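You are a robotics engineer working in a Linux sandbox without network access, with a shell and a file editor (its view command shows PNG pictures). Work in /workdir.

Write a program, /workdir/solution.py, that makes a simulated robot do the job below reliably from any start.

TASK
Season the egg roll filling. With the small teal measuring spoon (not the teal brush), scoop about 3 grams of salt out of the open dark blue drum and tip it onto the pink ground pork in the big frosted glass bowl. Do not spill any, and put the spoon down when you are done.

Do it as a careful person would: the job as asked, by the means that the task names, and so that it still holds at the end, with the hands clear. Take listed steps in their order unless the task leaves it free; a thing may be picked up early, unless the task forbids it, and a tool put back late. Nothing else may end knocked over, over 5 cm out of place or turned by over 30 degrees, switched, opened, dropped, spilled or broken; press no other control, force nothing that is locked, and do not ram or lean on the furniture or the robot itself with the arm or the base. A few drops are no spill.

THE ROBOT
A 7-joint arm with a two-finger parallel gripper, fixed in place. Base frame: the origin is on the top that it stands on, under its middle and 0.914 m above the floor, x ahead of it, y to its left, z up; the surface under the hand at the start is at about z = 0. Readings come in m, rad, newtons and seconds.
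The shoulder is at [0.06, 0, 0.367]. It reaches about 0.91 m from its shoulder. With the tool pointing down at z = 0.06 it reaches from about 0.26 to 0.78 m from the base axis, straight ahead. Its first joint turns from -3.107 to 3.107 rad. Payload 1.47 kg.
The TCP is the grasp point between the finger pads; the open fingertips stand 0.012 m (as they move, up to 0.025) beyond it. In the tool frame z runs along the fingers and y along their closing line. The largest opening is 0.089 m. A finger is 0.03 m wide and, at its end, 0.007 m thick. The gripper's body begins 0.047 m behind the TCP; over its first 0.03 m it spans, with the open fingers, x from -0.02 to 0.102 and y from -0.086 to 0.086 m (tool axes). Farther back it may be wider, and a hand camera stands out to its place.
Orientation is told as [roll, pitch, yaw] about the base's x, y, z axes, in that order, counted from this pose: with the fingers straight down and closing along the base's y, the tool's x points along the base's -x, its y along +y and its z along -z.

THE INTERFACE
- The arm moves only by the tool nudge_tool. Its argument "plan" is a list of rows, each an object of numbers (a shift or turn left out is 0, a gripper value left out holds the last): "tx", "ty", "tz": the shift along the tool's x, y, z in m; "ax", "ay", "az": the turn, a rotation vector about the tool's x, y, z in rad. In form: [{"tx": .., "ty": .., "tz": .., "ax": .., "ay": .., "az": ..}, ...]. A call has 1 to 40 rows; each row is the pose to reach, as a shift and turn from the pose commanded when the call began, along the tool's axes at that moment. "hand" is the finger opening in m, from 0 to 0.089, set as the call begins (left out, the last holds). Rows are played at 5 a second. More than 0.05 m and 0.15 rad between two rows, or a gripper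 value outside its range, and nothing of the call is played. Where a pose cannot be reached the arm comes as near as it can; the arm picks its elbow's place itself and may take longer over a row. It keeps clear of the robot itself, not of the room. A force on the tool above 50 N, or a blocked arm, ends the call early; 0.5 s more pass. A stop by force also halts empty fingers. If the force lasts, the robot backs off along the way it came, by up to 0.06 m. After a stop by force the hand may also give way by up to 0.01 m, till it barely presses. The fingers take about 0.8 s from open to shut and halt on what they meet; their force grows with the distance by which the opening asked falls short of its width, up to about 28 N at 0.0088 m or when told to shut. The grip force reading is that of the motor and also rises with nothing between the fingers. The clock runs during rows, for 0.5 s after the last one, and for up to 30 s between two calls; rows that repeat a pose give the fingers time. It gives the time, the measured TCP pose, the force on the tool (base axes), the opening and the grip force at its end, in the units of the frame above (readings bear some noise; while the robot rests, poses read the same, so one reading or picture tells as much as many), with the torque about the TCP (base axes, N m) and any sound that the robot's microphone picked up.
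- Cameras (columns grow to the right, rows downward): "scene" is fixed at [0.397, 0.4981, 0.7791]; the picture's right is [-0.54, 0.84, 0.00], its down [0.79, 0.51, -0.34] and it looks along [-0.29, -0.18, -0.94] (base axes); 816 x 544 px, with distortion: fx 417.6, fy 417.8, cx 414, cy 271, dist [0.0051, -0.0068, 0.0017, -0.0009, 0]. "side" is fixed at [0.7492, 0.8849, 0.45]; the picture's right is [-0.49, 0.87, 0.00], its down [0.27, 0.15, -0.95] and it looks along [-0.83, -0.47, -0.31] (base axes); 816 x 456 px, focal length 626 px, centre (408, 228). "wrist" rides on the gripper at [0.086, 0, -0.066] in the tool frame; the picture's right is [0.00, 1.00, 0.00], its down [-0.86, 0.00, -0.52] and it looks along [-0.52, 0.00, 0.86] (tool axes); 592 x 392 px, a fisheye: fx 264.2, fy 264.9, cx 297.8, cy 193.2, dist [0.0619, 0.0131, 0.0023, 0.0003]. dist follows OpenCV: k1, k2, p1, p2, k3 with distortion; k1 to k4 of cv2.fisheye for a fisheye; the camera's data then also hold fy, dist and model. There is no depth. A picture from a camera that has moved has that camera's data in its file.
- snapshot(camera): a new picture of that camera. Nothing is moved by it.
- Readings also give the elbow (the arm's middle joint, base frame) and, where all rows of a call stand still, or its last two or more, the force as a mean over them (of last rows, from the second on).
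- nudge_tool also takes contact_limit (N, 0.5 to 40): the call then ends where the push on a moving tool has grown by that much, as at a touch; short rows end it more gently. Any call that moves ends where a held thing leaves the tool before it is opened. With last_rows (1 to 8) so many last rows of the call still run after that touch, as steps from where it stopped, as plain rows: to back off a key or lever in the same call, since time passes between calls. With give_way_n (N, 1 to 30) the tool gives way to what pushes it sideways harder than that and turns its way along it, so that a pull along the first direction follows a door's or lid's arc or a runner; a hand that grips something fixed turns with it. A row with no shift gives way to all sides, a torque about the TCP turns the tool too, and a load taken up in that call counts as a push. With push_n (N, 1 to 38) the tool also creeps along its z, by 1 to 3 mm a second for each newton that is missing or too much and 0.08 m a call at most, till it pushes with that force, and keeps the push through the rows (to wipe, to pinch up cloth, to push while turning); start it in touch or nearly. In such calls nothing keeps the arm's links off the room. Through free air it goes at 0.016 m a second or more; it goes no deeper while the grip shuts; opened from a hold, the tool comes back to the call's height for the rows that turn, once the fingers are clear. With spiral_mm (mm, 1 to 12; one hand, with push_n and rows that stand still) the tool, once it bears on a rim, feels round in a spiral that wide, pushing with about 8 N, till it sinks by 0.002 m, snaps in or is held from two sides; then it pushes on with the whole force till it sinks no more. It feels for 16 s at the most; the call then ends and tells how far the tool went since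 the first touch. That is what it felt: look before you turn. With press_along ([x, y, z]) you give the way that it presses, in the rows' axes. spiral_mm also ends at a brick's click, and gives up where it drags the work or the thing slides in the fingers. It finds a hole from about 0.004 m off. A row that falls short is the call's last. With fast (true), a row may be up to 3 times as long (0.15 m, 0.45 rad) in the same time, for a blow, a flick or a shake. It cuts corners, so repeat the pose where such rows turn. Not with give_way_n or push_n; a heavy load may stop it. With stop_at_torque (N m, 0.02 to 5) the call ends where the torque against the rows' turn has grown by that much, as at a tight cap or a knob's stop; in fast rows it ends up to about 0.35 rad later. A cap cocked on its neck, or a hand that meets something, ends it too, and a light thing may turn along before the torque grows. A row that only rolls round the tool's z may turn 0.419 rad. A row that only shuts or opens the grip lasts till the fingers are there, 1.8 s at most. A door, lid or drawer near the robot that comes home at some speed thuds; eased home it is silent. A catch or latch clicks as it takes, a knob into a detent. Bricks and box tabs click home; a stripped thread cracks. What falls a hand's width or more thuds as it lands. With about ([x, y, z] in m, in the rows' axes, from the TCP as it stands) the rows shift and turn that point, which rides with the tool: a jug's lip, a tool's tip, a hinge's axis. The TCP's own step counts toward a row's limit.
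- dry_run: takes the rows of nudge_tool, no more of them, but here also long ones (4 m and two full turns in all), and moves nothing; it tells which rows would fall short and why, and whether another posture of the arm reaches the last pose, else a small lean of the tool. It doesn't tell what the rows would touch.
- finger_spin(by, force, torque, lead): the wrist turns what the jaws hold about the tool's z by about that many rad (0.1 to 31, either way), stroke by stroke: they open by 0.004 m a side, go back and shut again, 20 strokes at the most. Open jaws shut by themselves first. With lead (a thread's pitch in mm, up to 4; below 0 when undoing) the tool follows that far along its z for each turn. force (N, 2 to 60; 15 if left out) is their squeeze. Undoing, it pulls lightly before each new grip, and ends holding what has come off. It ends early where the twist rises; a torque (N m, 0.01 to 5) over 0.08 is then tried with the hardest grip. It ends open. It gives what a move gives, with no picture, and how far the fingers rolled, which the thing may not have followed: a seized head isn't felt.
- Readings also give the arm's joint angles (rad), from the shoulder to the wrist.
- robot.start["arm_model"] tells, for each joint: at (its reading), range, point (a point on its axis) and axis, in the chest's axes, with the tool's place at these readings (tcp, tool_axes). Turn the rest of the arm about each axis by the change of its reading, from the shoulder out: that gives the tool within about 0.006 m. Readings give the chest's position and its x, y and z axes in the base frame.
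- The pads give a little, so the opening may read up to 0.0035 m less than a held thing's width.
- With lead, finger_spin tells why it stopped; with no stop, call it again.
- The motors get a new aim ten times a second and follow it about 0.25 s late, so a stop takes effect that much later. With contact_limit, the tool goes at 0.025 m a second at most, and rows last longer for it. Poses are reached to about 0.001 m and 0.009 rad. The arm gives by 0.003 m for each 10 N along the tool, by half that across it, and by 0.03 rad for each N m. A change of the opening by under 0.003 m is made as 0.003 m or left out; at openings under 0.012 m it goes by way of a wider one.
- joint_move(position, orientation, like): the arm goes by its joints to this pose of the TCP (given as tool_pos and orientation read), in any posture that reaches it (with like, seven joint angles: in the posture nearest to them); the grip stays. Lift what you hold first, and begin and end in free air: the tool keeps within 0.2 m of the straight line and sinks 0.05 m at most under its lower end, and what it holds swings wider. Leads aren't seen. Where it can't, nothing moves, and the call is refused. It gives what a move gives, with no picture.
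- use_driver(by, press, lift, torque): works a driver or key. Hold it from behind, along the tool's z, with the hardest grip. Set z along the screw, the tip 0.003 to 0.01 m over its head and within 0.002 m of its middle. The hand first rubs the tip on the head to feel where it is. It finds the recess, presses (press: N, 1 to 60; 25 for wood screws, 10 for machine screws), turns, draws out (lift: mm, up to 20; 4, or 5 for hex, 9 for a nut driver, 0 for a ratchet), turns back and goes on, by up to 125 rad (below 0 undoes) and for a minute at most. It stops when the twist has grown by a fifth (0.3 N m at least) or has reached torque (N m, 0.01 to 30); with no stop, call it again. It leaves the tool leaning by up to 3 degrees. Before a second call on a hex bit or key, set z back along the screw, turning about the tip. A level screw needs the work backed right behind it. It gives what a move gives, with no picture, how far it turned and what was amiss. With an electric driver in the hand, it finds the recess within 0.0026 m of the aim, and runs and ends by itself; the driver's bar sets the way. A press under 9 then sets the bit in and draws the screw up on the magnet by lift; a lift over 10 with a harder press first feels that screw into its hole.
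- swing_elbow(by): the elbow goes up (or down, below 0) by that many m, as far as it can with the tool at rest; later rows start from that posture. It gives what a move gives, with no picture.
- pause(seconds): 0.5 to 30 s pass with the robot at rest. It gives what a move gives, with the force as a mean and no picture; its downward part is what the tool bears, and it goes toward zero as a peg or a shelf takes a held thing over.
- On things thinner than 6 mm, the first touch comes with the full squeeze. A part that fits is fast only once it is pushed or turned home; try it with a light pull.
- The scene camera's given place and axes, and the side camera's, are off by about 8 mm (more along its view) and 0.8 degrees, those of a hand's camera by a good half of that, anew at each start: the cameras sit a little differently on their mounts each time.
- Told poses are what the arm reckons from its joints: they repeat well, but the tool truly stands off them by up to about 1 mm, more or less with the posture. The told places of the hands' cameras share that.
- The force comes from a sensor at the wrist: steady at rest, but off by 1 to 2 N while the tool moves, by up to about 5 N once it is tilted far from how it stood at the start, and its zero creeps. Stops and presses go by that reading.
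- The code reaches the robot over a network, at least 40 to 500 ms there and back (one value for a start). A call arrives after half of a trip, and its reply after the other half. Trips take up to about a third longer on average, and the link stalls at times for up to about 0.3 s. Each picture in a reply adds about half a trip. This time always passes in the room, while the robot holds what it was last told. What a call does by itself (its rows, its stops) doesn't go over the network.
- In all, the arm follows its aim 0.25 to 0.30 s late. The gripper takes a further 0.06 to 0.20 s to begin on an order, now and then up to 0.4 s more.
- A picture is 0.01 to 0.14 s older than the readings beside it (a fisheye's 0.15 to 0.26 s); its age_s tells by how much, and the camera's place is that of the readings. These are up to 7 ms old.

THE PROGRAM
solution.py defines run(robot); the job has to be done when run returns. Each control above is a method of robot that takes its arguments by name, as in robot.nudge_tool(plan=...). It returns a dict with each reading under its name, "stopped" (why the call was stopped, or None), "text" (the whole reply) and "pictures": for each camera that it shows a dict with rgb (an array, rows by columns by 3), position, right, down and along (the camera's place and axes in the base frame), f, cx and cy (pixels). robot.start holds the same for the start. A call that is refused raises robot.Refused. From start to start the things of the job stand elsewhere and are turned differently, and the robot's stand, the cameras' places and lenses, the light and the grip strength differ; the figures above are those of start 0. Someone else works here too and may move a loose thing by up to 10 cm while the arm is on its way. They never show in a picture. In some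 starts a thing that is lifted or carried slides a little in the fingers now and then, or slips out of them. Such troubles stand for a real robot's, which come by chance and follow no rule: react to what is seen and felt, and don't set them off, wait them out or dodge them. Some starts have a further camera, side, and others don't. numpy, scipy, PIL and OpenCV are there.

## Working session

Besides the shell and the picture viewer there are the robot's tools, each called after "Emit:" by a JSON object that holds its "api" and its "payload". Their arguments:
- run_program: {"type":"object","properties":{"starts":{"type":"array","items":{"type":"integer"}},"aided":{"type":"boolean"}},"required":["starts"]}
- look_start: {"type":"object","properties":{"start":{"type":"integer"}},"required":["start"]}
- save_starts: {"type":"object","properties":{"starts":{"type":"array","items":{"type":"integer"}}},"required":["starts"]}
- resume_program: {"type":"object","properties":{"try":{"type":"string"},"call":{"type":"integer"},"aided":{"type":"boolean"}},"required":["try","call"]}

Start 0 reads:
t: 0.0
tool_pos: [0.1434, 0.3484, 0.3384]
orientation: [0.0, 0.0, 0.0]
contact_force: [0.0, 0.0, 0.0]
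ft_torque: [0.0, 0.0, 0.0]
finger_gap: 0.0888
grasp_force: 0.0
joint angles: [1.211, -0.386, 0.112, 2.388, 0.045, 1.14, -1.847]
elbow: [0.0332, -0.0561, 0.6581]
chest position: [0.0001, 0.0001, 0.3671]
chest axes: [[1.0, 0.0, 0.0], [0.0, 1.0, 0.0], [0.0, 0.0, 1.0]]
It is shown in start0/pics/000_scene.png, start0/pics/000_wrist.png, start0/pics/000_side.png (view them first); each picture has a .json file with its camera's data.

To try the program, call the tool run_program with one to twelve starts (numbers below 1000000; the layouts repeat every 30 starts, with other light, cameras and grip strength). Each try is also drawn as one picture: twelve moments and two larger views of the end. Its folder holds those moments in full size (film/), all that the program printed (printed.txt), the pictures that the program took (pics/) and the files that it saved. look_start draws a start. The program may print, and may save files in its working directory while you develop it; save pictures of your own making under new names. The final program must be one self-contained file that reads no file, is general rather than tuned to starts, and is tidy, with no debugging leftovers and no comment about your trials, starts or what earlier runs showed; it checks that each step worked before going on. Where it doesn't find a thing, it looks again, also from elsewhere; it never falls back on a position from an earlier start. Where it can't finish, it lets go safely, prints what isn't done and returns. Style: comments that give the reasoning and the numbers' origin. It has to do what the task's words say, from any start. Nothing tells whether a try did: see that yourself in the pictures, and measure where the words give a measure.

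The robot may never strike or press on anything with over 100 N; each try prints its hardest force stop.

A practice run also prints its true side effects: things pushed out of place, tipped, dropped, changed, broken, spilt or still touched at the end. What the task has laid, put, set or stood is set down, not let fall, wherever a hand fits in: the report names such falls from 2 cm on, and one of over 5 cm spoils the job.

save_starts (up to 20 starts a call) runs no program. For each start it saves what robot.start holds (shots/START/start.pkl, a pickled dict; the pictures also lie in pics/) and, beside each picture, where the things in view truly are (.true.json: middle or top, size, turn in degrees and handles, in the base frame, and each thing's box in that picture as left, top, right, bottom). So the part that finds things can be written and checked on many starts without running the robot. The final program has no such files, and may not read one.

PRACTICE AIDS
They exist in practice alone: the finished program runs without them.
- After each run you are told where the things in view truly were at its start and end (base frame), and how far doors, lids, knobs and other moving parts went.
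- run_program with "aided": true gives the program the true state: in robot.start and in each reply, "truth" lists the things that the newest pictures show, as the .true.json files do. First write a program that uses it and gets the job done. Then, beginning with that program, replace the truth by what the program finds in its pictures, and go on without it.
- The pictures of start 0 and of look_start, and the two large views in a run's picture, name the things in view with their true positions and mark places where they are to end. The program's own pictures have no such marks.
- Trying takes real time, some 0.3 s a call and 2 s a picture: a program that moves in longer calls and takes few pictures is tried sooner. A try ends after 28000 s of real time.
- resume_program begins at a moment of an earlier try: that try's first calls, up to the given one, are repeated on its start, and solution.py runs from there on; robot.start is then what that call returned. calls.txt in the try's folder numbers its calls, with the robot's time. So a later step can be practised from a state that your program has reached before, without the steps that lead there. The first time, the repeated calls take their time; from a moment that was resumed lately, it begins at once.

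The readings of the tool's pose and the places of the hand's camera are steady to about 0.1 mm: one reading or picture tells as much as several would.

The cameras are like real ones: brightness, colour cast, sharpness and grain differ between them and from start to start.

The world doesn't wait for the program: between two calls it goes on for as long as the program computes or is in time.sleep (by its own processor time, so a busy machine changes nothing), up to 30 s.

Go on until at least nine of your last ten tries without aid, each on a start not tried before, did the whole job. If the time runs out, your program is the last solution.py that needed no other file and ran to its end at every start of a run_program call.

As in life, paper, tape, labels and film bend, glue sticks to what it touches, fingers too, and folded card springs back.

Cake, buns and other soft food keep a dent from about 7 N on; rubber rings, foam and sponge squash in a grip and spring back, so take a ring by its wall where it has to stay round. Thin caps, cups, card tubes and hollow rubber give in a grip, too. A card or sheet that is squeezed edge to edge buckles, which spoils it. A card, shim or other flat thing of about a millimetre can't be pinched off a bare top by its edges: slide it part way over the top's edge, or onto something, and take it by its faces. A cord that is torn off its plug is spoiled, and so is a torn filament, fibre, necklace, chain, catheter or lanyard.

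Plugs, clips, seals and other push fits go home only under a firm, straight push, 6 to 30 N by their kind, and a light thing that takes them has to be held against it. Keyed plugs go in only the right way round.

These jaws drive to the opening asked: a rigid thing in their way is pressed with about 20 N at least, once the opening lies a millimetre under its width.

```bash
cd /workdir; ls -laR . | head -50; cat start0/pics/*.json; nproc; free -g; python3 -c "import numpy, scipy, cv2, PIL; print(numpy.__version__, scipy.__version__, cv2.__version__, PIL.__version__)"; pip list 2>/dev/null
```

```text
.:
total 16
drwxr-xr-x  4 agent agent 4096 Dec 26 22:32 .
drwxr-xr-x 22 root  root  4096 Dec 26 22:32 ..
drwxr-xr-x  2 agent agent 4096 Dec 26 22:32 pics
drwxr-xr-x  3 agent agent 4096 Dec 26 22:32 start0

./pics:
total 8
drwxr-xr-x 2 agent agent 4096 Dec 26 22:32 .
drwxr-xr-x 4 agent agent 4096 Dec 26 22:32 ..

./start0:
total 12
drwxr-xr-x 3 agent agent 4096 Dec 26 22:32 .
drwxr-xr-x 4 agent agent 4096 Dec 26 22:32 ..
drwxr-xr-x 2 agent agent 4096 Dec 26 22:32 pics

./start0/pics:
total 1612
drwxr-xr-x 2 agent agent   4096 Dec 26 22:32 .
drwxr-xr-x 3 agent agent   4096 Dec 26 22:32 ..
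-rw-r--r-- 1 agent agent    276 Jan  1  1970 000_scene.json
-rw-r--r-- 1 agent agent 679139 Jan  1  1970 000_scene.png
-rw-r--r-- 1 agent agent    194 Jan  1  1970 000_side.json
-rw-r--r-- 1 agent agent 588385 Jan  1  1970 000_side.png
-rw-r--r-- 1 agent agent    270 Jan  1  1970 000_wrist.json
-rw-r--r-- 1 agent agent 358520 Jan  1  1970 000_wrist.png
{"position": [0.397, 0.4981, 0.7791], "right": [-0.5377, 0.8431, 0.0], "down": [0.7925, 0.5054, -0.3415], "along": [-0.2879, -0.1836, -0.9399], "f": 417.6, "cx": 414.0, "cy": 271.0, "fy": 417.8, "dist": [0.0051, -0.0068, 0.0017, -0.0009, 0], "model": "radial", "age_s": 0.024}{"position": [0.7492, 0.8849, 0.45], "right": [-0.4891, 0.8722, 0.0], "down": [0.2696, 0.1512, -0.951], "along": [-0.8295, -0.4652, -0.309], "f": 626.4, "cx": 408.0, "cy": 228.0, "age_s": 0.034}{"position": [0.0585, 0.3502, 0.4057], "right": [-0.0008, 1.0, -0.0001], "down": [0.8556, 0.0008, 0.5176], "along": [0.5176, 0.0002, -0.8556], "f": 264.2, "cx": 297.8, "cy": 193.2, "fy": 264.9, "dist": [0.0619, 0.0131, 0.0023, 0.0003], "model": "fisheye", "age_s": 0.22}2
               total        used        free      shared  buff/cache   available
Mem:               3           0           3           0           0           3
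Swap:              0           0           0
2.3.5 1.16.1 4.12.0 12.3.0
```

View /workdir/start0/pics/000_scene.png

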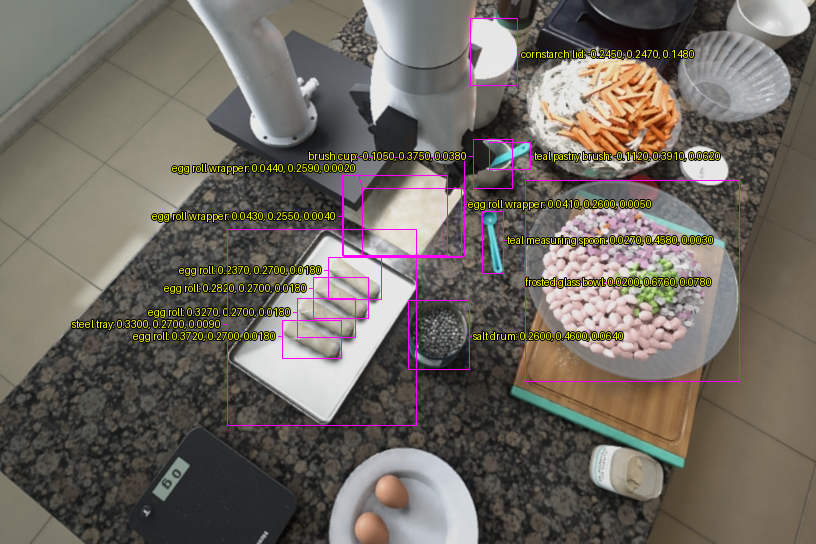

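View /workdir/start0/pics/000_wrist.png

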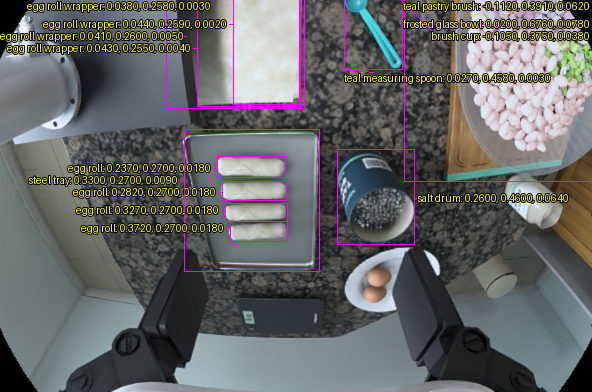

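View /workdir/start0/pics/000_side.png

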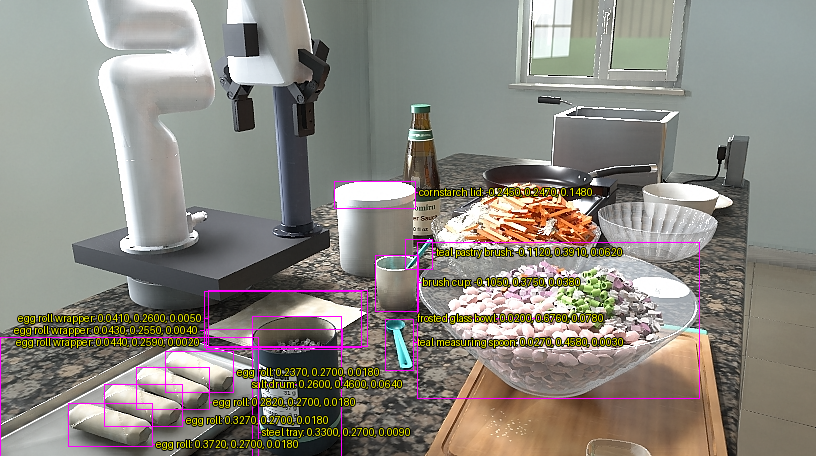

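Emit:
{"api": "save_starts", "payload": {"starts": [0,1,2,3,4,5,6,7,8,9,10,11,12,13,14,15,16,17,18,19]}}

```text
shots/0: start.pkl, pics/000_scene.true.json, pics/000_wrist.true.json, pics/000_side.true.json
shots/1: start.pkl, pics/000_scene.true.json, pics/000_wrist.true.json, pics/000_side.true.json
shots/2: start.pkl, pics/000_scene.true.json, pics/000_wrist.true.json, pics/000_side.true.json
shots/3: start.pkl, pics/000_scene.true.json, pics/000_wrist.true.json, pics/000_side.true.json
shots/4: start.pkl, pics/000_scene.true.json, pics/000_wrist.true.json, pics/000_side.true.json
shots/5: start.pkl, pics/000_scene.true.json, pics/000_wrist.true.json, pics/000_side.true.json
shots/6: start.pkl, pics/000_scene.true.json, pics/000_wrist.true.json, pics/000_side.true.json
shots/7: start.pkl, pics/000_scene.true.json, pics/000_wrist.true.json, pics/000_side.true.json
shots/8: start.pkl, pics/000_scene.true.json, pics/000_wrist.true.json, pics/000_side.true.json
shots/9: start.pkl, pics/000_scene.true.json, pics/000_wrist.true.json, pics/000_side.true.json
shots/10: start.pkl, pics/000_scene.true.json, pics/000_wrist.true.json, pics/000_side.true.json
shots/11: start.pkl, pics/000_scene.true.json, pics/000_wrist.true.json, pics/000_side.true.json
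shots/12: start.pkl, pics/000_scene.true.json, pics/000_wrist.true.json, pics/000_side.true.json
shots/13: start.pkl, pics/000_scene.true.json, pics/000_wrist.true.json, pics/000_side.true.json
shots/14: start.pkl, pics/000_scene.true.json, pics/000_wrist.true.json, pics/000_side.true.json
shots/15: start.pkl, pics/000_scene.true.json, pics/000_wrist.true.json, pics/000_side.true.json
shots/16: start.pkl, pics/000_scene.true.json, pics/000_wrist.true.json, pics/000_side.true.json
shots/17: start.pkl, pics/000_scene.true.json, pics/000_wrist.true.json, pics/000_side.true.json
shots/18: start.pkl, pics/000_scene.true.json, pics/000_wrist.true.json, pics/000_side.true.json
shots/19: start.pkl, pics/000_scene.true.json, pics/000_wrist.true.json, pics/000_side.true.json
```

```bash
cd /workdir; ls -R shots/0; cat shots/0/pics/000_scene.true.json; echo; python3 -c "
import pickle
d=pickle.load(open('shots/0/start.pkl','rb'))
for k,v in d.items():
    if k=='pictures':
        for c,p in v.items(): print(c,{a:(b if a!='rgb' else b.shape) for a,b in p.items()})
    else: print(k,v)
"
```

```text
shots/0:
pics
start.pkl

shots/0/pics:
000_scene.json
000_scene.png
000_scene.true.json
000_side.json
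000_side.png
000_side.true.json
000_wrist.json
000_wrist.png
000_wrist.true.json
{"time_s": 0.0, "things": [{"name": "teal measuring spoon", "centre": [0.027, 0.458, 0.003], "size": [0.13, 0.031, 0.014], "yaw": 39.0, "tilt": 5, "foot_top_z": [-0.01, 0.016], "handles": [[0.044, 0.471, 0.005]], "box": [482, 211, 503, 273]}, {"name": "salt drum", "centre": [0.26, 0.46, 0.064], "size": [0.092, 0.092, 0.128], "yaw": 0.0, "tilt": 0, "foot_top_z": [0.0, 0.128], "box": [408, 300, 469, 369]}, {"name": "frosted glass bowl", "centre": [0.02, 0.676, 0.078], "size": [0.338, 0.333, 0.125], "yaw": 0.0, "tilt": 0, "foot_top_z": [0.016, 0.141], "box": [525, 180, 739, 381]}, {"name": "egg roll", "centre": [0.237, 0.27, 0.018], "size": [0.11, 0.032, 0.028], "yaw": 87.0, "tilt": 8, "foot_top_z": [0.001, 0.034], "box": [328, 257, 381, 299]}, {"name": "egg roll", "centre": [0.282, 0.27, 0.018], "size": [0.11, 0.032, 0.028], "yaw": 90.0, "tilt": 8, "foot_top_z": [0.001, 0.034], "box": [313, 277, 368, 318]}, {"name": "egg roll wrapper", "centre": [0.041, 0.26, 0.005], "corners": [[-0.041, 0.355, 0.004], [-0.057, 0.177, 0.003], [0.12, 0.161, 0.005], [0.136, 0.339, 0.005]], "top_z": 0.007, "own_corners": [[-0.057, 0.177, 0.003], [0.12, 0.161, 0.005], [0.136, 0.339, 0.005], [-0.041, 0.355, 0.004]], "lies_open": 1.0, "box": [343, 157, 464, 256]}, {"name": "egg roll wrapper", "centre": [0.043, 0.255, 0.004], "corners": [[0.126, 0.348, 0.004], [-0.052, 0.336, 0.004], [-0.04, 0.158, 0.004], [0.137, 0.17, 0.004]], "top_z": 0.005, "own_corners": [[-0.04, 0.158, 0.004], [0.137, 0.17, 0.004], [0.126, 0.348, 0.004], [-0.052, 0.336, 0.004]], "lies_open": 1.0, "box": [342, 175, 447, 255]}, {"name": "egg roll wrapper", "centre": [0.044, 0.259, 0.002], "corners": [[0.13, 0.349, 0.002], [-0.048, 0.343, 0.002],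 [-0.043, 0.165, 0.002], [0.135, 0.171, 0.001]], "top_z": 0.002, "own_corners": [[-0.043, 0.165, 0.002], [0.135, 0.171, 0.001], [0.13, 0.349, 0.002], [-0.048, 0.343, 0.002]], "lies_open": 1.0, "box": [362, 188, 461, 257]}, {"name": "egg roll wrapper", "centre": [0.038, 0.258, 0.003], "corners": [[-0.046, 0.35, 0.002], [-0.056, 0.172, 0.002], [0.121, 0.162, 0.002], [0.132, 0.34, 0.003]], "top_z": 0.003, "own_corners": [[-0.056, 0.172, 0.002], [0.121, 0.162, 0.002], [0.132, 0.34, 0.003], [-0.046, 0.35, 0.002]], "lies_open": 1.0}, {"name": "egg roll", "centre": [0.327, 0.27, 0.018], "size": [0.11, 0.032, 0.028], "yaw": 93.0, "tilt": 8, "foot_top_z": [0.001, 0.034], "box": [297, 298, 355, 337]}, {"name": "teal pastry brush", "centre": [-0.112, 0.391, 0.062], "size": [0.082, 0.028, 0.118], "yaw": 109.0, "tilt": 2, "foot_top_z": [0.002, 0.123], "handles": [[-0.118, 0.409, 0.087]], "box": [489, 142, 530, 169]}, {"name": "steel tray", "centre": [0.33, 0.27, 0.009], "size": [0.3, 0.22, 0.018], "yaw": 0.0, "tilt": 0, "foot_top_z": [0.0, 0.018], "box": [227, 229, 416, 425]}, {"name": "brush cup", "centre": [-0.105, 0.375, 0.038], "size": [0.072, 0.07, 0.075], "yaw": 0.0, "tilt": 0, "foot_top_z": [0.0, 0.075], "box": [473, 139, 512, 188]}, {"name": "egg roll", "centre": [0.372, 0.27, 0.018], "size": [0.11, 0.032, 0.028], "yaw": 96.0, "tilt": 8, "foot_top_z": [0.001, 0.034], "box": [282, 320, 341, 358]}, {"name": "cornstarch lid", "centre": [-0.245, 0.247, 0.148], "size": [0.156, 0.155, 0.014], "yaw": 0.0, "tilt": 0, "foot_top_z": [0.141, 0.155], "box": [470, 18, 517, 85]}]}
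stopped None
text t: 0.0
tool_pos: [0.1434, 0.3484, 0.3384]
orientation: [0.0, 0.0, 0.0]
contact_force: [0.0, 0.0, 0.0]
ft_torque: [0.0, 0.0, 0.0]
finger_gap: 0.0888
grasp_force: 0.0
joint angles: [1.211, -0.386, 0.112, 2.388, 0.045, 1.14, -1.847]
elbow: [0.0332, -0.0561, 0.6581]
chest position: [0.0001, 0.0001, 0.3671]
chest axes: [[1.0, 0.0, 0.0], [0.0, 1.0, 0.0], [0.0, 0.0, 1.0]]
t 0.0
tool_pos [0.1434, 0.3484, 0.3384]
orientation [0.0, 0.0, 0.0]
contact_force [0.0, 0.0, 0.0]
ft_torque [0.0, 0.0, 0.0]
finger_gap 0.0888
grasp_force 0.0
joint angles [1.211, -0.386, 0.112, 2.388, 0.045, 1.14, -1.847]
elbow [0.0332, -0.0561, 0.6581]
chest position [0.0001, 0.0001, 0.3671]
chest axes [[1.0, 0.0, 0.0], [0.0, 1.0, 0.0], [0.0, 0.0, 1.0]]
scene {'position': array([0.397 , 0.4981, 0.7791]), 'right': array([-0.5377,  0.8431,  0.    ]), 'down': array([ 0.7925,  0.5054, -0.3415]), 'along': array([-0.2879, -0.1836, -0.9399]), 'f': 417.6, 'cx': 414.0, 'cy': 271.0, 'fy': 417.8, 'dist': array([ 0.0051, -0.0068,  0.0017, -0.0009,  0.    ]), 'model': 'radial', 'age_s': 0.024, 'rgb': (544, 816, 3)}
wrist {'position': array([0.0585, 0.3502, 0.4057]), 'right': array([-8.e-04,  1.e+00, -1.e-04]), 'down': array([8.556e-01, 8.000e-04, 5.176e-01]), 'along': array([ 5.176e-01,  2.000e-04, -8.556e-01]), 'f': 264.2, 'cx': 297.8, 'cy': 193.2, 'fy': 264.9, 'dist': array([0.0619, 0.0131, 0.0023, 0.0003]), 'model': 'fisheye', 'age_s': 0.22, 'rgb': (392, 592, 3)}
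side {'position': array([0.7492, 0.8849, 0.45  ]), 'right': array([-0.4891,  0.8722,  0.    ]), 'down': array([ 0.2696,  0.1512, -0.951 ]), 'along': array([-0.8295, -0.4652, -0.309 ]), 'f': 626.4, 'cx': 408.0, 'cy': 228.0, 'age_s': 0.034, 'rgb': (456, 816, 3)}
arm_model {'at': [1.21196, -0.38659, 0.11118, 2.38691, 0.04538, 1.13953, -1.84638], 'range': [[-3.05433, 3.05433], [-2.02458, 2.05949], [-3.05433, 3.05433], [-0.05236, 3.15905], [-3.05433, 3.05433], [-1.65806, 3.10669], [-3.05433, 3.05433]], 'point': [[0.06, 0.0, 0.0], [0.06, 0.0, 0.0], [0.0212, -0.1034, 0.2714], [0.0327, -0.0561, 0.2911], [0.1226, 0.2754, 0.2182], [0.1226, 0.2754, 0.2182], [0.1433, 0.3485, 0.1212]], 'axis': [[0.0, 0.0, 1.0], [-0.9363, 0.3512, 0.0], [-0.1324, -0.353, 0.9262], [-0.9666, 0.2528, -0.0418], [0.2467, 0.8743, -0.4181], [-0.9625, 0.2714, -0.0005], [0.0005, -0.0001, -1.0]], 'slides': [False, False, False, False, False, False, False], 'tcp': [0.1434, 0.3485, -0.0286], 'tool_axes': [[-1.0, -0.0007, -0.0005], [-0.0007, 1.0, -0.0001], [0.0005, -0.0001, -1.0]]}
```

Emit:
{"api": "save_starts", "payload": {"starts": [20,21,22,23,24,25,26,27,28,29]}}

```text
shots/20: start.pkl, pics/000_scene.true.json, pics/000_wrist.true.json, pics/000_side.true.json
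shots/21: start.pkl, pics/000_scene.true.json, pics/000_wrist.true.json, pics/000_side.true.json
shots/22: start.pkl, pics/000_scene.true.json, pics/000_wrist.true.json, pics/000_side.true.json
shots/23: start.pkl, pics/000_scene.true.json, pics/000_wrist.true.json, pics/000_side.true.json
shots/24: start.pkl, pics/000_scene.true.json, pics/000_wrist.true.json, pics/000_side.true.json
shots/25: start.pkl, pics/000_scene.true.json, pics/000_wrist.true.json, pics/000_side.true.json
shots/26: start.pkl, pics/000_scene.true.json, pics/000_wrist.true.json, pics/000_side.true.json
shots/27: start.pkl, pics/000_scene.true.json, pics/000_wrist.true.json, pics/000_side.true.json
shots/28: start.pkl, pics/000_scene.true.json, pics/000_wrist.true.json, pics/000_side.true.json
shots/29: start.pkl, pics/000_scene.true.json, pics/000_wrist.true.json, pics/000_side.true.json
```

```bash
cd /workdir; cat > summ.py <<'E'
import pickle,json,sys,glob,os
import numpy as np
for s in sorted(int(x) for x in os.listdir('shots')):
    d=pickle.load(open(f'shots/{s}/start.pkl','rb'))
    th={}
    for f in glob.glob(f'shots/{s}/pics/*.true.json'):
        for t in json.load(open(f))['things']: th[t['name']]=t
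    sp=th.get('teal measuring spoon');dr=th.get('salt drum');b=th.get('frosted glass bowl')
    print(s,list(d['pictures'].keys()),d['tool_pos'],d['orientation'],d['pictures']['scene']['position'],d['pictures']['scene']['rgb'].shape,d['pictures']['scene']['f'],d['pictures']['wrist']['f'])
    for t in (sp,dr,b):
        if t: print('    ',{k:v for k,v in t.items() if k!='box'})
E
python3 summ.py
```

```text
0 ['scene', 'wrist', 'side'] [0.1434, 0.3484, 0.3384] [0.0, 0.0, 0.0] [0.397  0.4981 0.7791] (544, 816, 3) 417.6 264.2
     {'name': 'teal measuring spoon', 'centre': [0.027, 0.458, 0.003], 'size': [0.13, 0.031, 0.014], 'yaw': 39.0, 'tilt': 5, 'foot_top_z': [-0.01, 0.016], 'handles': [[0.044, 0.471, 0.005]]}
     {'name': 'salt drum', 'centre': [0.26, 0.46, 0.064], 'size': [0.092, 0.092, 0.128], 'yaw': 0.0, 'tilt': 0, 'foot_top_z': [0.0, 0.128]}
     {'name': 'frosted glass bowl', 'centre': [0.02, 0.676, 0.078], 'size': [0.338, 0.333, 0.125], 'yaw': 0.0, 'tilt': 0, 'foot_top_z': [0.016, 0.141]}
1 ['scene', 'wrist', 'side'] [0.1287, 0.4222, 0.3095] [0.0, 0.0, 0.0] [ 0.4017 -0.4898  0.6275] (544, 816, 3) 358.0 264.2
     {'name': 'teal measuring spoon', 'centre': [-0.002, 0.443, 0.003], 'size': [0.13, 0.031, 0.014], 'yaw': -112.0, 'tilt': 5, 'foot_top_z': [-0.01, 0.016], 'handles': [[-0.011, 0.423, 0.005]]}
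     {'name': 'salt drum', 'centre': [0.26, 0.46, 0.064], 'size': [0.092, 0.092, 0.128], 'yaw': 0.0, 'tilt': 0, 'foot_top_z': [0.0, 0.128]}
     {'name': 'frosted glass bowl', 'centre': [0.02, 0.676, 0.078], 'size': [0.338, 0.333, 0.125], 'yaw': 0.0, 'tilt': 0, 'foot_top_z': [0.016, 0.141]}
2 ['scene', 'wrist', 'side'] [-0.0537, 0.3897, 0.2715] [-0.002, 0.0, 0.0] [ 0.4036 -0.4925  0.7826] (544, 816, 3) 338.2 264.2
     {'name': 'teal measuring spoon', 'centre': [0.019, 0.431, 0.003], 'size': [0.13, 0.031, 0.014], 'yaw': 125.0, 'tilt': 5, 'foot_top_z': [-0.01, 0.016], 'handles': [[0.006, 0.449, 0.005]]}
     {'name': 'salt drum', 'centre': [0.26, 0.46, 0.064], 'size': [0.092, 0.092, 0.128], 'yaw': 0.0, 'tilt': 0, 'foot_top_z': [0.0, 0.128]}
     {'name': 'frosted glass bowl', 'centre': [0.02, 0.676, 0.078], 'size': [0.338, 0.333, 0.125], 'yaw': 0.0, 'tilt': 0, 'foot_top_z': [0.016, 0.141]}
3 ['scene', 'wrist', 'side'] [0.324, 0.3692, 0.3076] [0.0, 0.0, 0.0] [ 0.058  -0.4936  0.627 ] (544, 816, 3) 352.1 264.2
     {'name': 'teal measuring spoon', 'centre': [0.263, 0.403, 0.003], 'size': [0.13, 0.031, 0.014], 'yaw': -151.0, 'tilt': 5, 'foot_top_z': [-0.01, 0.016], 'handles': [[0.244, 0.392, 0.005]]}
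     {'name': 'salt drum', 'centre': [0.438, 0.212, 0.064], 'size': [0.092, 0.092, 0.128], 'yaw': -45.0, 'tilt': 0, 'foot_top_z': [0.0, 0.128]}
     {'name': 'frosted glass bowl', 'centre': [0.421, 0.535, 0.078], 'size': [0.338, 0.333, 0.125], 'yaw': -45.0, 'tilt': 0, 'foot_top_z': [0.016, 0.141]}
4 ['scene', 'wrist', 'side'] [0.3104, 0.3239, 0.3671] [0.0, 0.0, 0.0] [ 0.0572 -0.6432  0.6254] (544, 816, 3) 335.9 264.2
     {'name': 'teal measuring spoon', 'centre': [0.32, 0.285, 0.003], 'size': [0.13, 0.031, 0.014], 'yaw': -20.0, 'tilt': 5, 'foot_top_z': [-0.01, 0.016], 'handles': [[0.34, 0.278, 0.005]]}
     {'name': 'salt drum', 'centre': [0.474, 0.177, 0.064], 'size': [0.092, 0.092, 0.128], 'yaw': -45.0, 'tilt': 0, 'foot_top_z': [0.0, 0.128]}
     {'name': 'frosted glass bowl', 'centre': [0.457, 0.499, 0.078], 'size': [0.338, 0.333, 0.125], 'yaw': -45.0, 'tilt': 0, 'foot_top_z': [0.016, 0.141]}
5 ['scene', 'wrist', 'side'] [0.2196, 0.3164, 0.2689] [0.0, 0.0, 0.0] [ 0.3968 -0.4913  0.7841] (544, 816, 3) 413.1 264.2
     {'name': 'teal measuring spoon', 'centre': [0.002, 0.496, 0.003], 'size': [0.13, 0.031, 0.014], 'yaw': -24.0, 'tilt': 5, 'foot_top_z': [-0.01, 0.016], 'handles': [[0.022, 0.487, 0.005]]}
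     {'name': 'salt drum', 'centre': [0.26, 0.46, 0.064], 'size': [0.092, 0.092, 0.128], 'yaw': 0.0, 'tilt': 0, 'foot_top_z': [0.0, 0.128]}
     {'name': 'frosted glass bowl', 'centre': [0.02, 0.676, 0.078], 'size': [0.338, 0.333, 0.125], 'yaw': 0.0, 'tilt': 0, 'foot_top_z': [0.016, 0.141]}
6 ['scene', 'wrist', 'side'] [0.1474, 0.4648, 0.3438] [0.0, 0.0, 0.0] [ 0.2198 -0.4911  0.6234] (544, 816, 3) 347.6 264.2
     {'name': 'teal measuring spoon', 'centre': [0.39, 0.327, 0.003], 'size': [0.13, 0.031, 0.014], 'yaw': -33.0, 'tilt': 5, 'foot_top_z': [-0.01, 0.016], 'handles': [[0.409, 0.315, 0.005]]}
     {'name': 'salt drum', 'centre': [0.474, 0.177, 0.064], 'size': [0.092, 0.092, 0.128], 'yaw': -45.0, 'tilt': 0, 'foot_top_z': [0.0, 0.128]}
     {'name': 'frosted glass bowl', 'centre': [0.457, 0.499, 0.078], 'size': [0.338, 0.333, 0.125], 'yaw': -45.0, 'tilt': 0, 'foot_top_z': [0.016, 0.141]}
7 ['scene', 'wrist', 'side'] [0.085, 0.51, 0.2952] [0.0, 0.0, 0.0] [ 0.3934 -0.4919  0.6284] (544, 816, 3) 324.0 264.2
     {'name': 'teal measuring spoon', 'centre': [0.086, 0.462, 0.003], 'size': [0.13, 0.031, 0.014], 'yaw': 125.0, 'tilt': 5, 'foot_top_z': [-0.01, 0.016], 'handles': [[0.074, 0.48, 0.005]]}
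     {'name': 'salt drum', 'centre': [0.26, 0.46, 0.064], 'size': [0.092, 0.092, 0.128], 'yaw': 0.0, 'tilt': 0, 'foot_top_z': [0.0, 0.128]}
     {'name': 'frosted glass bowl', 'centre': [0.02, 0.676, 0.078], 'size': [0.338, 0.333, 0.125], 'yaw': 0.0, 'tilt': 0, 'foot_top_z': [0.016, 0.141]}
8 ['scene', 'wrist', 'side'] [0.112, 0.5088, 0.3285] [0.0, 0.0, 0.0] [ 0.4031 -0.6397  0.6263] (544, 816, 3) 374.9 264.2
     {'name': 'teal measuring spoon', 'centre': [0.068, 0.462, 0.003], 'size': [0.13, 0.031, 0.014], 'yaw': -141.0, 'tilt': 5, 'foot_top_z': [-0.01, 0.016], 'handles': [[0.051, 0.448, 0.005]]}
     {'name': 'salt drum', 'centre': [0.26, 0.46, 0.064], 'size': [0.092, 0.092, 0.128], 'yaw': 0.0, 'tilt': 0, 'foot_top_z': [0.0, 0.128]}
     {'name': 'frosted glass bowl', 'centre': [0.02, 0.676, 0.078], 'size': [0.338, 0.333, 0.125], 'yaw': 0.0, 'tilt': 0, 'foot_top_z': [0.016, 0.141]}
9 ['scene', 'wrist', 'side'] [-0.1546, 0.341, 0.3081] [0.002, 0.0, 0.0] [0.2157 0.4975 0.7799] (544, 816, 3) 328.7 264.2
     {'name': 'teal measuring spoon', 'centre': [0.072, 0.42, 0.003], 'size': [0.13, 0.031, 0.014], 'yaw': -136.0, 'tilt': 5, 'foot_top_z': [-0.01, 0.016], 'handles': [[0.056, 0.405, 0.005]]}
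     {'name': 'salt drum', 'centre': [0.26, 0.46, 0.064], 'size': [0.092, 0.092, 0.128], 'yaw': 0.0, 'tilt': 0, 'foot_top_z': [0.0, 0.128]}
     {'name': 'frosted glass bowl', 'centre': [0.02, 0.676, 0.078], 'size': [0.338, 0.333, 0.125], 'yaw': 0.0, 'tilt': 0, 'foot_top_z': [0.016, 0.141]}
10 ['scene', 'wrist', 'side'] [-0.0317, 0.5232, 0.3476] [0.0, 0.0, 0.0] [0.395  0.6449 0.6214] (544, 816, 3) 415.5 264.2
     {'name': 'teal measuring spoon', 'centre': [0.054, 0.474, 0.003], 'size': [0.13, 0.031, 0.014], 'yaw': 34.0, 'tilt': 5, 'foot_top_z': [-0.01, 0.016], 'handles': [[0.072, 0.486, 0.005]]}
     {'name': 'salt drum', 'centre': [0.26, 0.46, 0.064], 'size': [0.092, 0.092, 0.128], 'yaw': 0.0, 'tilt': 0, 'foot_top_z': [0.0, 0.128]}
     {'name': 'frosted glass bowl', 'centre': [0.02, 0.676, 0.078], 'size': [0.338, 0.333, 0.125], 'yaw': 0.0, 'tilt': 0, 'foot_top_z': [0.016, 0.141]}
11 ['scene', 'wrist', 'side'] [0.1811, 0.4928, 0.3769] [0.0, 0.0, 0.002] [0.3957 0.4984 0.6196] (544, 816, 3) 379.1 264.2
     {'name': 'teal measuring spoon', 'centre': [0.281, 0.281, 0.003], 'size': [0.13, 0.031, 0.014], 'yaw': -62.0, 'tilt': 5, 'foot_top_z': [-0.01, 0.016], 'handles': [[0.291, 0.262, 0.005]]}
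     {'name': 'salt drum', 'centre': [0.474, 0.177, 0.064], 'size': [0.092, 0.092, 0.128], 'yaw': -45.0, 'tilt': 0, 'foot_top_z': [0.0, 0.128]}
     {'name': 'frosted glass bowl', 'centre': [0.457, 0.499, 0.078], 'size': [0.338, 0.333, 0.125], 'yaw': -45.0, 'tilt': 0, 'foot_top_z': [0.016, 0.141]}
12 ['scene', 'wrist', 'side'] [0.1508, 0.4472, 0.2816] [0.0, 0.0, 0.002] [ 0.2239 -0.6412  0.625 ] (544, 816, 3) 375.8 264.2
     {'name': 'teal measuring spoon', 'centre': [0.381, 0.333, 0.003], 'size': [0.13, 0.031, 0.014], 'yaw': -39.0, 'tilt': 5, 'foot_top_z': [-0.01, 0.016], 'handles': [[0.398, 0.32, 0.005]]}
     {'name': 'salt drum', 'centre': [0.474, 0.177, 0.064], 'size': [0.092, 0.092, 0.128], 'yaw': -45.0, 'tilt': 0, 'foot_top_z': [0.0, 0.128]}
     {'name': 'frosted glass bowl', 'centre': [0.457, 0.499, 0.078], 'size': [0.338, 0.333, 0.125], 'yaw': -45.0, 'tilt': 0, 'foot_top_z': [0.016, 0.141]}
13 ['scene', 'wrist', 'side'] [0.395, 0.1315, 0.3783] [0.0, 0.0, 0.002] [ 0.0497 -0.4909  0.6238] (544, 816, 3) 397.4 264.2
     {'name': 'teal measuring spoon', 'centre': [0.293, 0.392, 0.003], 'size': [0.13, 0.031, 0.014], 'yaw': 121.0, 'tilt': 5, 'foot_top_z': [-0.01, 0.016], 'handles': [[0.282, 0.411, 0.005]]}
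     {'name': 'salt drum', 'centre': [0.474, 0.177, 0.064], 'size': [0.092, 0.092, 0.128], 'yaw': -45.0, 'tilt': 0, 'foot_top_z': [0.0, 0.128]}
     {'name': 'frosted glass bowl', 'centre': [0.457, 0.499, 0.078], 'size': [0.338, 0.333, 0.125], 'yaw': -45.0, 'tilt': 0, 'foot_top_z': [0.016, 0.141]}
14 ['scene', 'wrist', 'side'] [0.4054, 0.1444, 0.3782] [0.0, 0.0, 0.002] [0.2273 0.6461 0.7825] (544, 816, 3) 336.3 264.2
     {'name': 'teal measuring spoon', 'centre': [0.688, -0.136, 0.003], 'size': [0.13, 0.031, 0.014], 'yaw': 137.0, 'tilt': 5, 'foot_top_z': [-0.01, 0.016], 'handles': [[0.672, -0.121, 0.005]]}
     {'name': 'salt drum', 'centre': [0.863, -0.212, 0.064], 'size': [0.092, 0.092, 0.128], 'yaw': -45.0, 'tilt': 0, 'foot_top_z': [0.0, 0.128]}
     {'name': 'frosted glass bowl', 'centre': [0.846, 0.111, 0.078], 'size': [0.338, 0.333, 0.125], 'yaw': -45.0, 'tilt': 0, 'foot_top_z': [0.016, 0.141]}
15 ['scene', 'wrist', 'side'] [0.1242, 0.3404, 0.2976] [0.0, 0.0, 0.0] [0.3981 0.496  0.7795] (544, 816, 3) 419.3 264.2
     {'name': 'teal measuring spoon', 'centre': [0.128, 0.515, 0.003], 'size': [0.13, 0.031, 0.014], 'yaw': 172.0, 'tilt': 5, 'foot_top_z': [-0.01, 0.016], 'handles': [[0.107, 0.518, 0.005]]}
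     {'name': 'salt drum', 'centre': [0.26, 0.46, 0.064], 'size': [0.092, 0.092, 0.128], 'yaw': 0.0, 'tilt': 0, 'foot_top_z': [0.0, 0.128]}
     {'name': 'frosted glass bowl', 'centre': [0.02, 0.676, 0.078], 'size': [0.338, 0.333, 0.125], 'yaw': 0.0, 'tilt': 0, 'foot_top_z': [0.016, 0.141]}
16 ['scene', 'wrist', 'side'] [-0.0818, 0.3859, 0.3291] [0.002, 0.0, -0.002] [0.3944 0.5042 0.7812] (544, 816, 3) 307.1 264.2
     {'name': 'teal measuring spoon', 'centre': [0.033, 0.457, 0.003], 'size': [0.13, 0.031, 0.014], 'yaw': 89.0, 'tilt': 5, 'foot_top_z': [-0.01, 0.016], 'handles': [[0.033, 0.479, 0.005]]}
     {'name': 'salt drum', 'centre': [0.26, 0.46, 0.064], 'size': [0.092, 0.092, 0.128], 'yaw': 0.0, 'tilt': 0, 'foot_top_z': [0.0, 0.128]}
     {'name': 'frosted glass bowl', 'centre': [0.02, 0.676, 0.078], 'size': [0.338, 0.333, 0.125], 'yaw': 0.0, 'tilt': 0, 'foot_top_z': [0.016, 0.141]}
17 ['scene', 'wrist', 'side'] [0.0666, 0.3798, 0.3725] [0.0, 0.0, 0.0] [ 0.3936 -0.6439  0.6233] (544, 816, 3) 321.3 264.2
     {'name': 'teal measuring spoon', 'centre': [0.336, 0.306, 0.003], 'size': [0.13, 0.031, 0.014], 'yaw': 74.0, 'tilt': 5, 'foot_top_z': [-0.01, 0.016], 'handles': [[0.342, 0.327, 0.005]]}
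     {'name': 'salt drum', 'centre': [0.474, 0.177, 0.064], 'size': [0.092, 0.092, 0.128], 'yaw': -45.0, 'tilt': 0, 'foot_top_z': [0.0, 0.128]}
     {'name': 'frosted glass bowl', 'centre': [0.457, 0.499, 0.078], 'size': [0.338, 0.333, 0.125], 'yaw': -45.0, 'tilt': 0, 'foot_top_z': [0.016, 0.141]}
18 ['scene', 'wrist', 'side'] [0.4592, 0.0577, 0.2819] [0.0, 0.0, 0.0] [ 0.0572 -0.6444  0.6239] (544, 816, 3) 341.7 264.2
     {'name': 'teal measuring spoon', 'centre': [0.298, 0.339, 0.003], 'size': [0.13, 0.031, 0.014], 'yaw': -62.0, 'tilt': 5, 'foot_top_z': [-0.01, 0.016], 'handles': [[0.308, 0.32, 0.005]]}
     {'name': 'salt drum', 'centre': [0.474, 0.177, 0.064], 'size': [0.092, 0.092, 0.128], 'yaw': -45.0, 'tilt': 0, 'foot_top_z': [0.0, 0.128]}
     {'name': 'frosted glass bowl', 'centre': [0.457, 0.499, 0.078], 'size': [0.338, 0.333, 0.125], 'yaw': -45.0, 'tilt': 0, 'foot_top_z': [0.016, 0.141]}
19 ['scene', 'wrist', 'side'] [0.0979, 0.4205, 0.3358] [0.0, 0.0, 0.002] [0.22   0.4998 0.6186] (544, 816, 3) 382.6 264.2
     {'name': 'teal measuring spoon', 'centre': [0.056, 0.424, 0.003], 'size': [0.13, 0.031, 0.014], 'yaw': 88.0, 'tilt': 5, 'foot_top_z': [-0.01, 0.016], 'handles': [[0.057, 0.446, 0.005]]}
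     {'name': 'salt drum', 'centre': [0.26, 0.46, 0.064], 'size': [0.092, 0.092, 0.128], 'yaw': 0.0, 'tilt': 0, 'foot_top_z': [0.0, 0.128]}
     {'name': 'frosted glass bowl', 'centre': [0.02, 0.676, 0.078], 'size': [0.338, 0.333, 0.125], 'yaw': 0.0, 'tilt': 0, 'foot_top_z': [0.016, 0.141]}
20 ['scene', 'wrist', 'side'] [0.3514, 0.3837, 0.299] [0.0, 0.0, 0.0] [ 0.0542 -0.6422  0.7834] (544, 816, 3) 366.4 264.2
     {'name': 'teal measuring spoon', 'centre': [0.35, 0.352, 0.003], 'size': [0.13, 0.031, 0.014], 'yaw': 160.0, 'tilt': 5, 'foot_top_z': [-0.01, 0.016], 'handles': [[0.329, 0.359, 0.005]]}
     {'name': 'salt drum', 'centre': [0.474, 0.177, 0.064], 'size': [0.092, 0.092, 0.128], 'yaw': -45.0, 'tilt': 0, 'foot_top_z': [0.0, 0.128]}
     {'name': 'frosted glass bowl', 'centre': [0.457, 0.499, 0.078], 'size': [0.338, 0.333, 0.125], 'yaw': -45.0, 'tilt': 0, 'foot_top_z': [0.016, 0.141]}
21 ['scene', 'wrist', 'side'] [0.3636, 0.1451, 0.3162] [-0.002, 0.0, 0.002] [ 0.0551 -0.6425  0.7838] (544, 816, 3) 382.5 264.2
     {'name': 'teal measuring spoon', 'centre': [0.306, 0.333, 0.003], 'size': [0.13, 0.031, 0.014], 'yaw': -130.0, 'tilt': 5, 'foot_top_z': [-0.01, 0.016], 'handles': [[0.292, 0.317, 0.005]]}
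     {'name': 'salt drum', 'centre': [0.509, 0.142, 0.064], 'size': [0.092, 0.092, 0.128], 'yaw': -45.0, 'tilt': 0, 'foot_top_z': [0.0, 0.128]}
     {'name': 'frosted glass bowl', 'centre': [0.492, 0.464, 0.078], 'size': [0.338, 0.333, 0.125], 'yaw': -45.0, 'tilt': 0, 'foot_top_z': [0.016, 0.141]}
22 ['scene', 'wrist', 'side'] [-0.1148, 0.3895, 0.3145] [0.0, 0.0, 0.0] [0.2178 0.5003 0.7789] (544, 816, 3) 420.7 264.2
     {'name': 'teal measuring spoon', 'centre': [0.027, 0.447, 0.003], 'size': [0.13, 0.031, 0.014], 'yaw': -1.0, 'tilt': 5, 'foot_top_z': [-0.01, 0.016], 'handles': [[0.049, 0.446, 0.005]]}
     {'name': 'salt drum', 'centre': [0.26, 0.46, 0.064], 'size': [0.092, 0.092, 0.128], 'yaw': 0.0, 'tilt': 0, 'foot_top_z': [0.0, 0.128]}
     {'name': 'frosted glass bowl', 'centre': [0.02, 0.676, 0.078], 'size': [0.338, 0.333, 0.125], 'yaw': 0.0, 'tilt': 0, 'foot_top_z': [0.016, 0.141]}
23 ['scene', 'wrist', 'side'] [0.2408, -0.3837, 0.2967] [-0.002, 0.0, 0.0] [ 0.3953 -0.4966  0.6203] (544, 816, 3) 333.7 264.2
     {'name': 'teal measuring spoon', 'centre': [0.226, 0.071, 0.003], 'size': [0.13, 0.031, 0.014], 'yaw': 160.0, 'tilt': 5, 'foot_top_z': [-0.01, 0.016], 'handles': [[0.205, 0.079, 0.005]]}
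     {'name': 'salt drum', 'centre': [0.46, -0.31, 0.064], 'size': [0.092, 0.092, 0.128], 'yaw': -90.0, 'tilt': 0, 'foot_top_z': [0.0, 0.128]}
     {'name': 'frosted glass bowl', 'centre': [0.676, -0.07, 0.078], 'size': [0.338, 0.333, 0.125], 'yaw': -90.0, 'tilt': 0, 'foot_top_z': [0.016, 0.141]}
24 ['scene', 'wrist', 'side'] [0.2715, 0.2852, 0.3297] [-0.004, -0.002, 0.007] [0.3985 0.4984 0.7788] (544, 816, 3) 374.6 264.2
     {'name': 'teal measuring spoon', 'centre': [0.263, 0.307, 0.003], 'size': [0.13, 0.031, 0.014], 'yaw': -51.0, 'tilt': 5, 'foot_top_z': [-0.01, 0.016], 'handles': [[0.277, 0.29, 0.005]]}
     {'name': 'salt drum', 'centre': [0.474, 0.177, 0.064], 'size': [0.092, 0.092, 0.128], 'yaw': -45.0, 'tilt': 0, 'foot_top_z': [0.0, 0.128]}
     {'name': 'frosted glass bowl', 'centre': [0.457, 0.499, 0.078], 'size': [0.338, 0.333, 0.125], 'yaw': -45.0, 'tilt': 0, 'foot_top_z': [0.016, 0.141]}
25 ['scene', 'wrist', 'side'] [0.3527, 0.3842, 0.3681] [0.0, 0.0, 0.0] [ 0.0566 -0.6438  0.7838] (544, 816, 3) 354.8 264.2
     {'name': 'teal measuring spoon', 'centre': [0.394, 0.254, 0.003], 'size': [0.13, 0.031, 0.014], 'yaw': 42.0, 'tilt': 5, 'foot_top_z': [-0.01, 0.016], 'handles': [[0.41, 0.269, 0.005]]}
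     {'name': 'salt drum', 'centre': [0.474, 0.177, 0.064], 'size': [0.092, 0.092, 0.128], 'yaw': -45.0, 'tilt': 0, 'foot_top_z': [0.0, 0.128]}
     {'name': 'frosted glass bowl', 'centre': [0.457, 0.499, 0.078], 'size': [0.338, 0.333, 0.125], 'yaw': -45.0, 'tilt': 0, 'foot_top_z': [0.016, 0.141]}
26 ['scene', 'wrist', 'side'] [0.4104, 0.2155, 0.3611] [0.0, 0.0, 0.0] [ 0.0489 -0.6418  0.7826] (544, 816, 3) 425.5 264.2
     {'name': 'teal measuring spoon', 'centre': [0.317, 0.348, 0.003], 'size': [0.13, 0.031, 0.014], 'yaw': 55.0, 'tilt': 5, 'foot_top_z': [-0.01, 0.016], 'handles': [[0.33, 0.366, 0.005]]}
     {'name': 'salt drum', 'centre': [0.474, 0.177, 0.064], 'size': [0.092, 0.092, 0.128], 'yaw': -45.0, 'tilt': 0, 'foot_top_z': [0.0, 0.128]}
     {'name': 'frosted glass bowl', 'centre': [0.457, 0.499, 0.078], 'size': [0.338, 0.333, 0.125], 'yaw': -45.0, 'tilt': 0, 'foot_top_z': [0.016, 0.141]}
27 ['scene', 'wrist', 'side'] [0.1848, 0.4299, 0.3402] [0.0, 0.0, 0.0] [ 0.4009 -0.6397  0.6278] (544, 816, 3) 382.5 264.2
     {'name': 'teal measuring spoon', 'centre': [0.055, 0.495, 0.003], 'size': [0.13, 0.031, 0.014], 'yaw': -21.0, 'tilt': 5, 'foot_top_z': [-0.01, 0.016], 'handles': [[0.075, 0.487, 0.005]]}
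     {'name': 'salt drum', 'centre': [0.26, 0.46, 0.064], 'size': [0.092, 0.092, 0.128], 'yaw': 0.0, 'tilt': 0, 'foot_top_z': [0.0, 0.128]}
     {'name': 'frosted glass bowl', 'centre': [0.02, 0.676, 0.078], 'size': [0.338, 0.333, 0.125], 'yaw': 0.0, 'tilt': 0, 'foot_top_z': [0.016, 0.141]}
28 ['scene', 'wrist', 'side'] [0.2806, 0.2866, 0.3474] [-0.002, 0.0, -0.002] [ 0.0567 -0.6445  0.6231] (544, 816, 3) 351.4 264.2
     {'name': 'teal measuring spoon', 'centre': [0.299, 0.36, 0.003], 'size': [0.13, 0.031, 0.014], 'yaw': -159.0, 'tilt': 5, 'foot_top_z': [-0.01, 0.016], 'handles': [[0.279, 0.352, 0.005]]}
     {'name': 'salt drum', 'centre': [0.474, 0.177, 0.064], 'size': [0.092, 0.092, 0.128], 'yaw': -45.0, 'tilt': 0, 'foot_top_z': [0.0, 0.128]}
     {'name': 'frosted glass bowl', 'centre': [0.457, 0.499, 0.078], 'size': [0.338, 0.333, 0.125], 'yaw': -45.0, 'tilt': 0, 'foot_top_z': [0.016, 0.141]}
29 ['scene', 'wrist', 'side'] [0.338, 0.1237, 0.3742] [0.0, 0.0, 0.002] [0.3991 0.4935 0.6209] (544, 816, 3) 338.9 264.2
     {'name': 'teal measuring spoon', 'centre': [0.079, 0.26, 0.003], 'size': [0.13, 0.031, 0.014], 'yaw': -137.0, 'tilt': 5, 'foot_top_z': [-0.01, 0.016], 'handles': [[0.063, 0.245, 0.005]]}
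     {'name': 'salt drum', 'centre': [0.509, 0.142, 0.064], 'size': [0.092, 0.092, 0.128], 'yaw': -45.0, 'tilt': 0, 'foot_top_z': [0.0, 0.128]}
     {'name': 'frosted glass bowl', 'centre': [0.492, 0.464, 0.078], 'size': [0.338, 0.333, 0.125], 'yaw': -45.0, 'tilt': 0, 'foot_top_z': [0.016, 0.141]}
```

```bash
cd /workdir; mkdir -p v; cat > mont.py <<'E'
import sys,cv2,numpy as np
def mont(files,out,cols,scale=1.0,labels=None):
    ims=[cv2.imread(f) if isinstance(f,str) else f for f in files]
    ims=[cv2.resize(i,None,fx=scale,fy=scale,interpolation=cv2.INTER_AREA if scale<1 else cv2.INTER_CUBIC) for i in ims]
    h=max(i.shape[0] for i in ims);w=max(i.shape[1] for i in ims)
    rows=(len(ims)+cols-1)//cols
    M=np.zeros((rows*h,cols*w,3),np.uint8)
    for k,i in enumerate(ims):
        i=i.copy()
        if labels: cv2.putText(i,str(labels[k]),(5,20),0,0.6,(0,255,255),2)
        M[k//cols*h:k//cols*h+i.shape[0],k%cols*w:k%cols*w+i.shape[1]]=i
    cv2.imwrite(out,M)
E
python3 -c "
from mont import *
S=[1,3,6,8,14,17,23,29,21]
mont([f'shots/{s}/pics/000_scene.png' for s in S],'v/a.png',3,0.8,S)
mont([f'shots/{s}/pics/000_wrist.png' for s in S],'v/b.png',3,1,S)
mont([f'shots/{s}/pics/000_side.png' for s in S],'v/c.png',3,0.8,S)
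"
```

```text
(no output)
```

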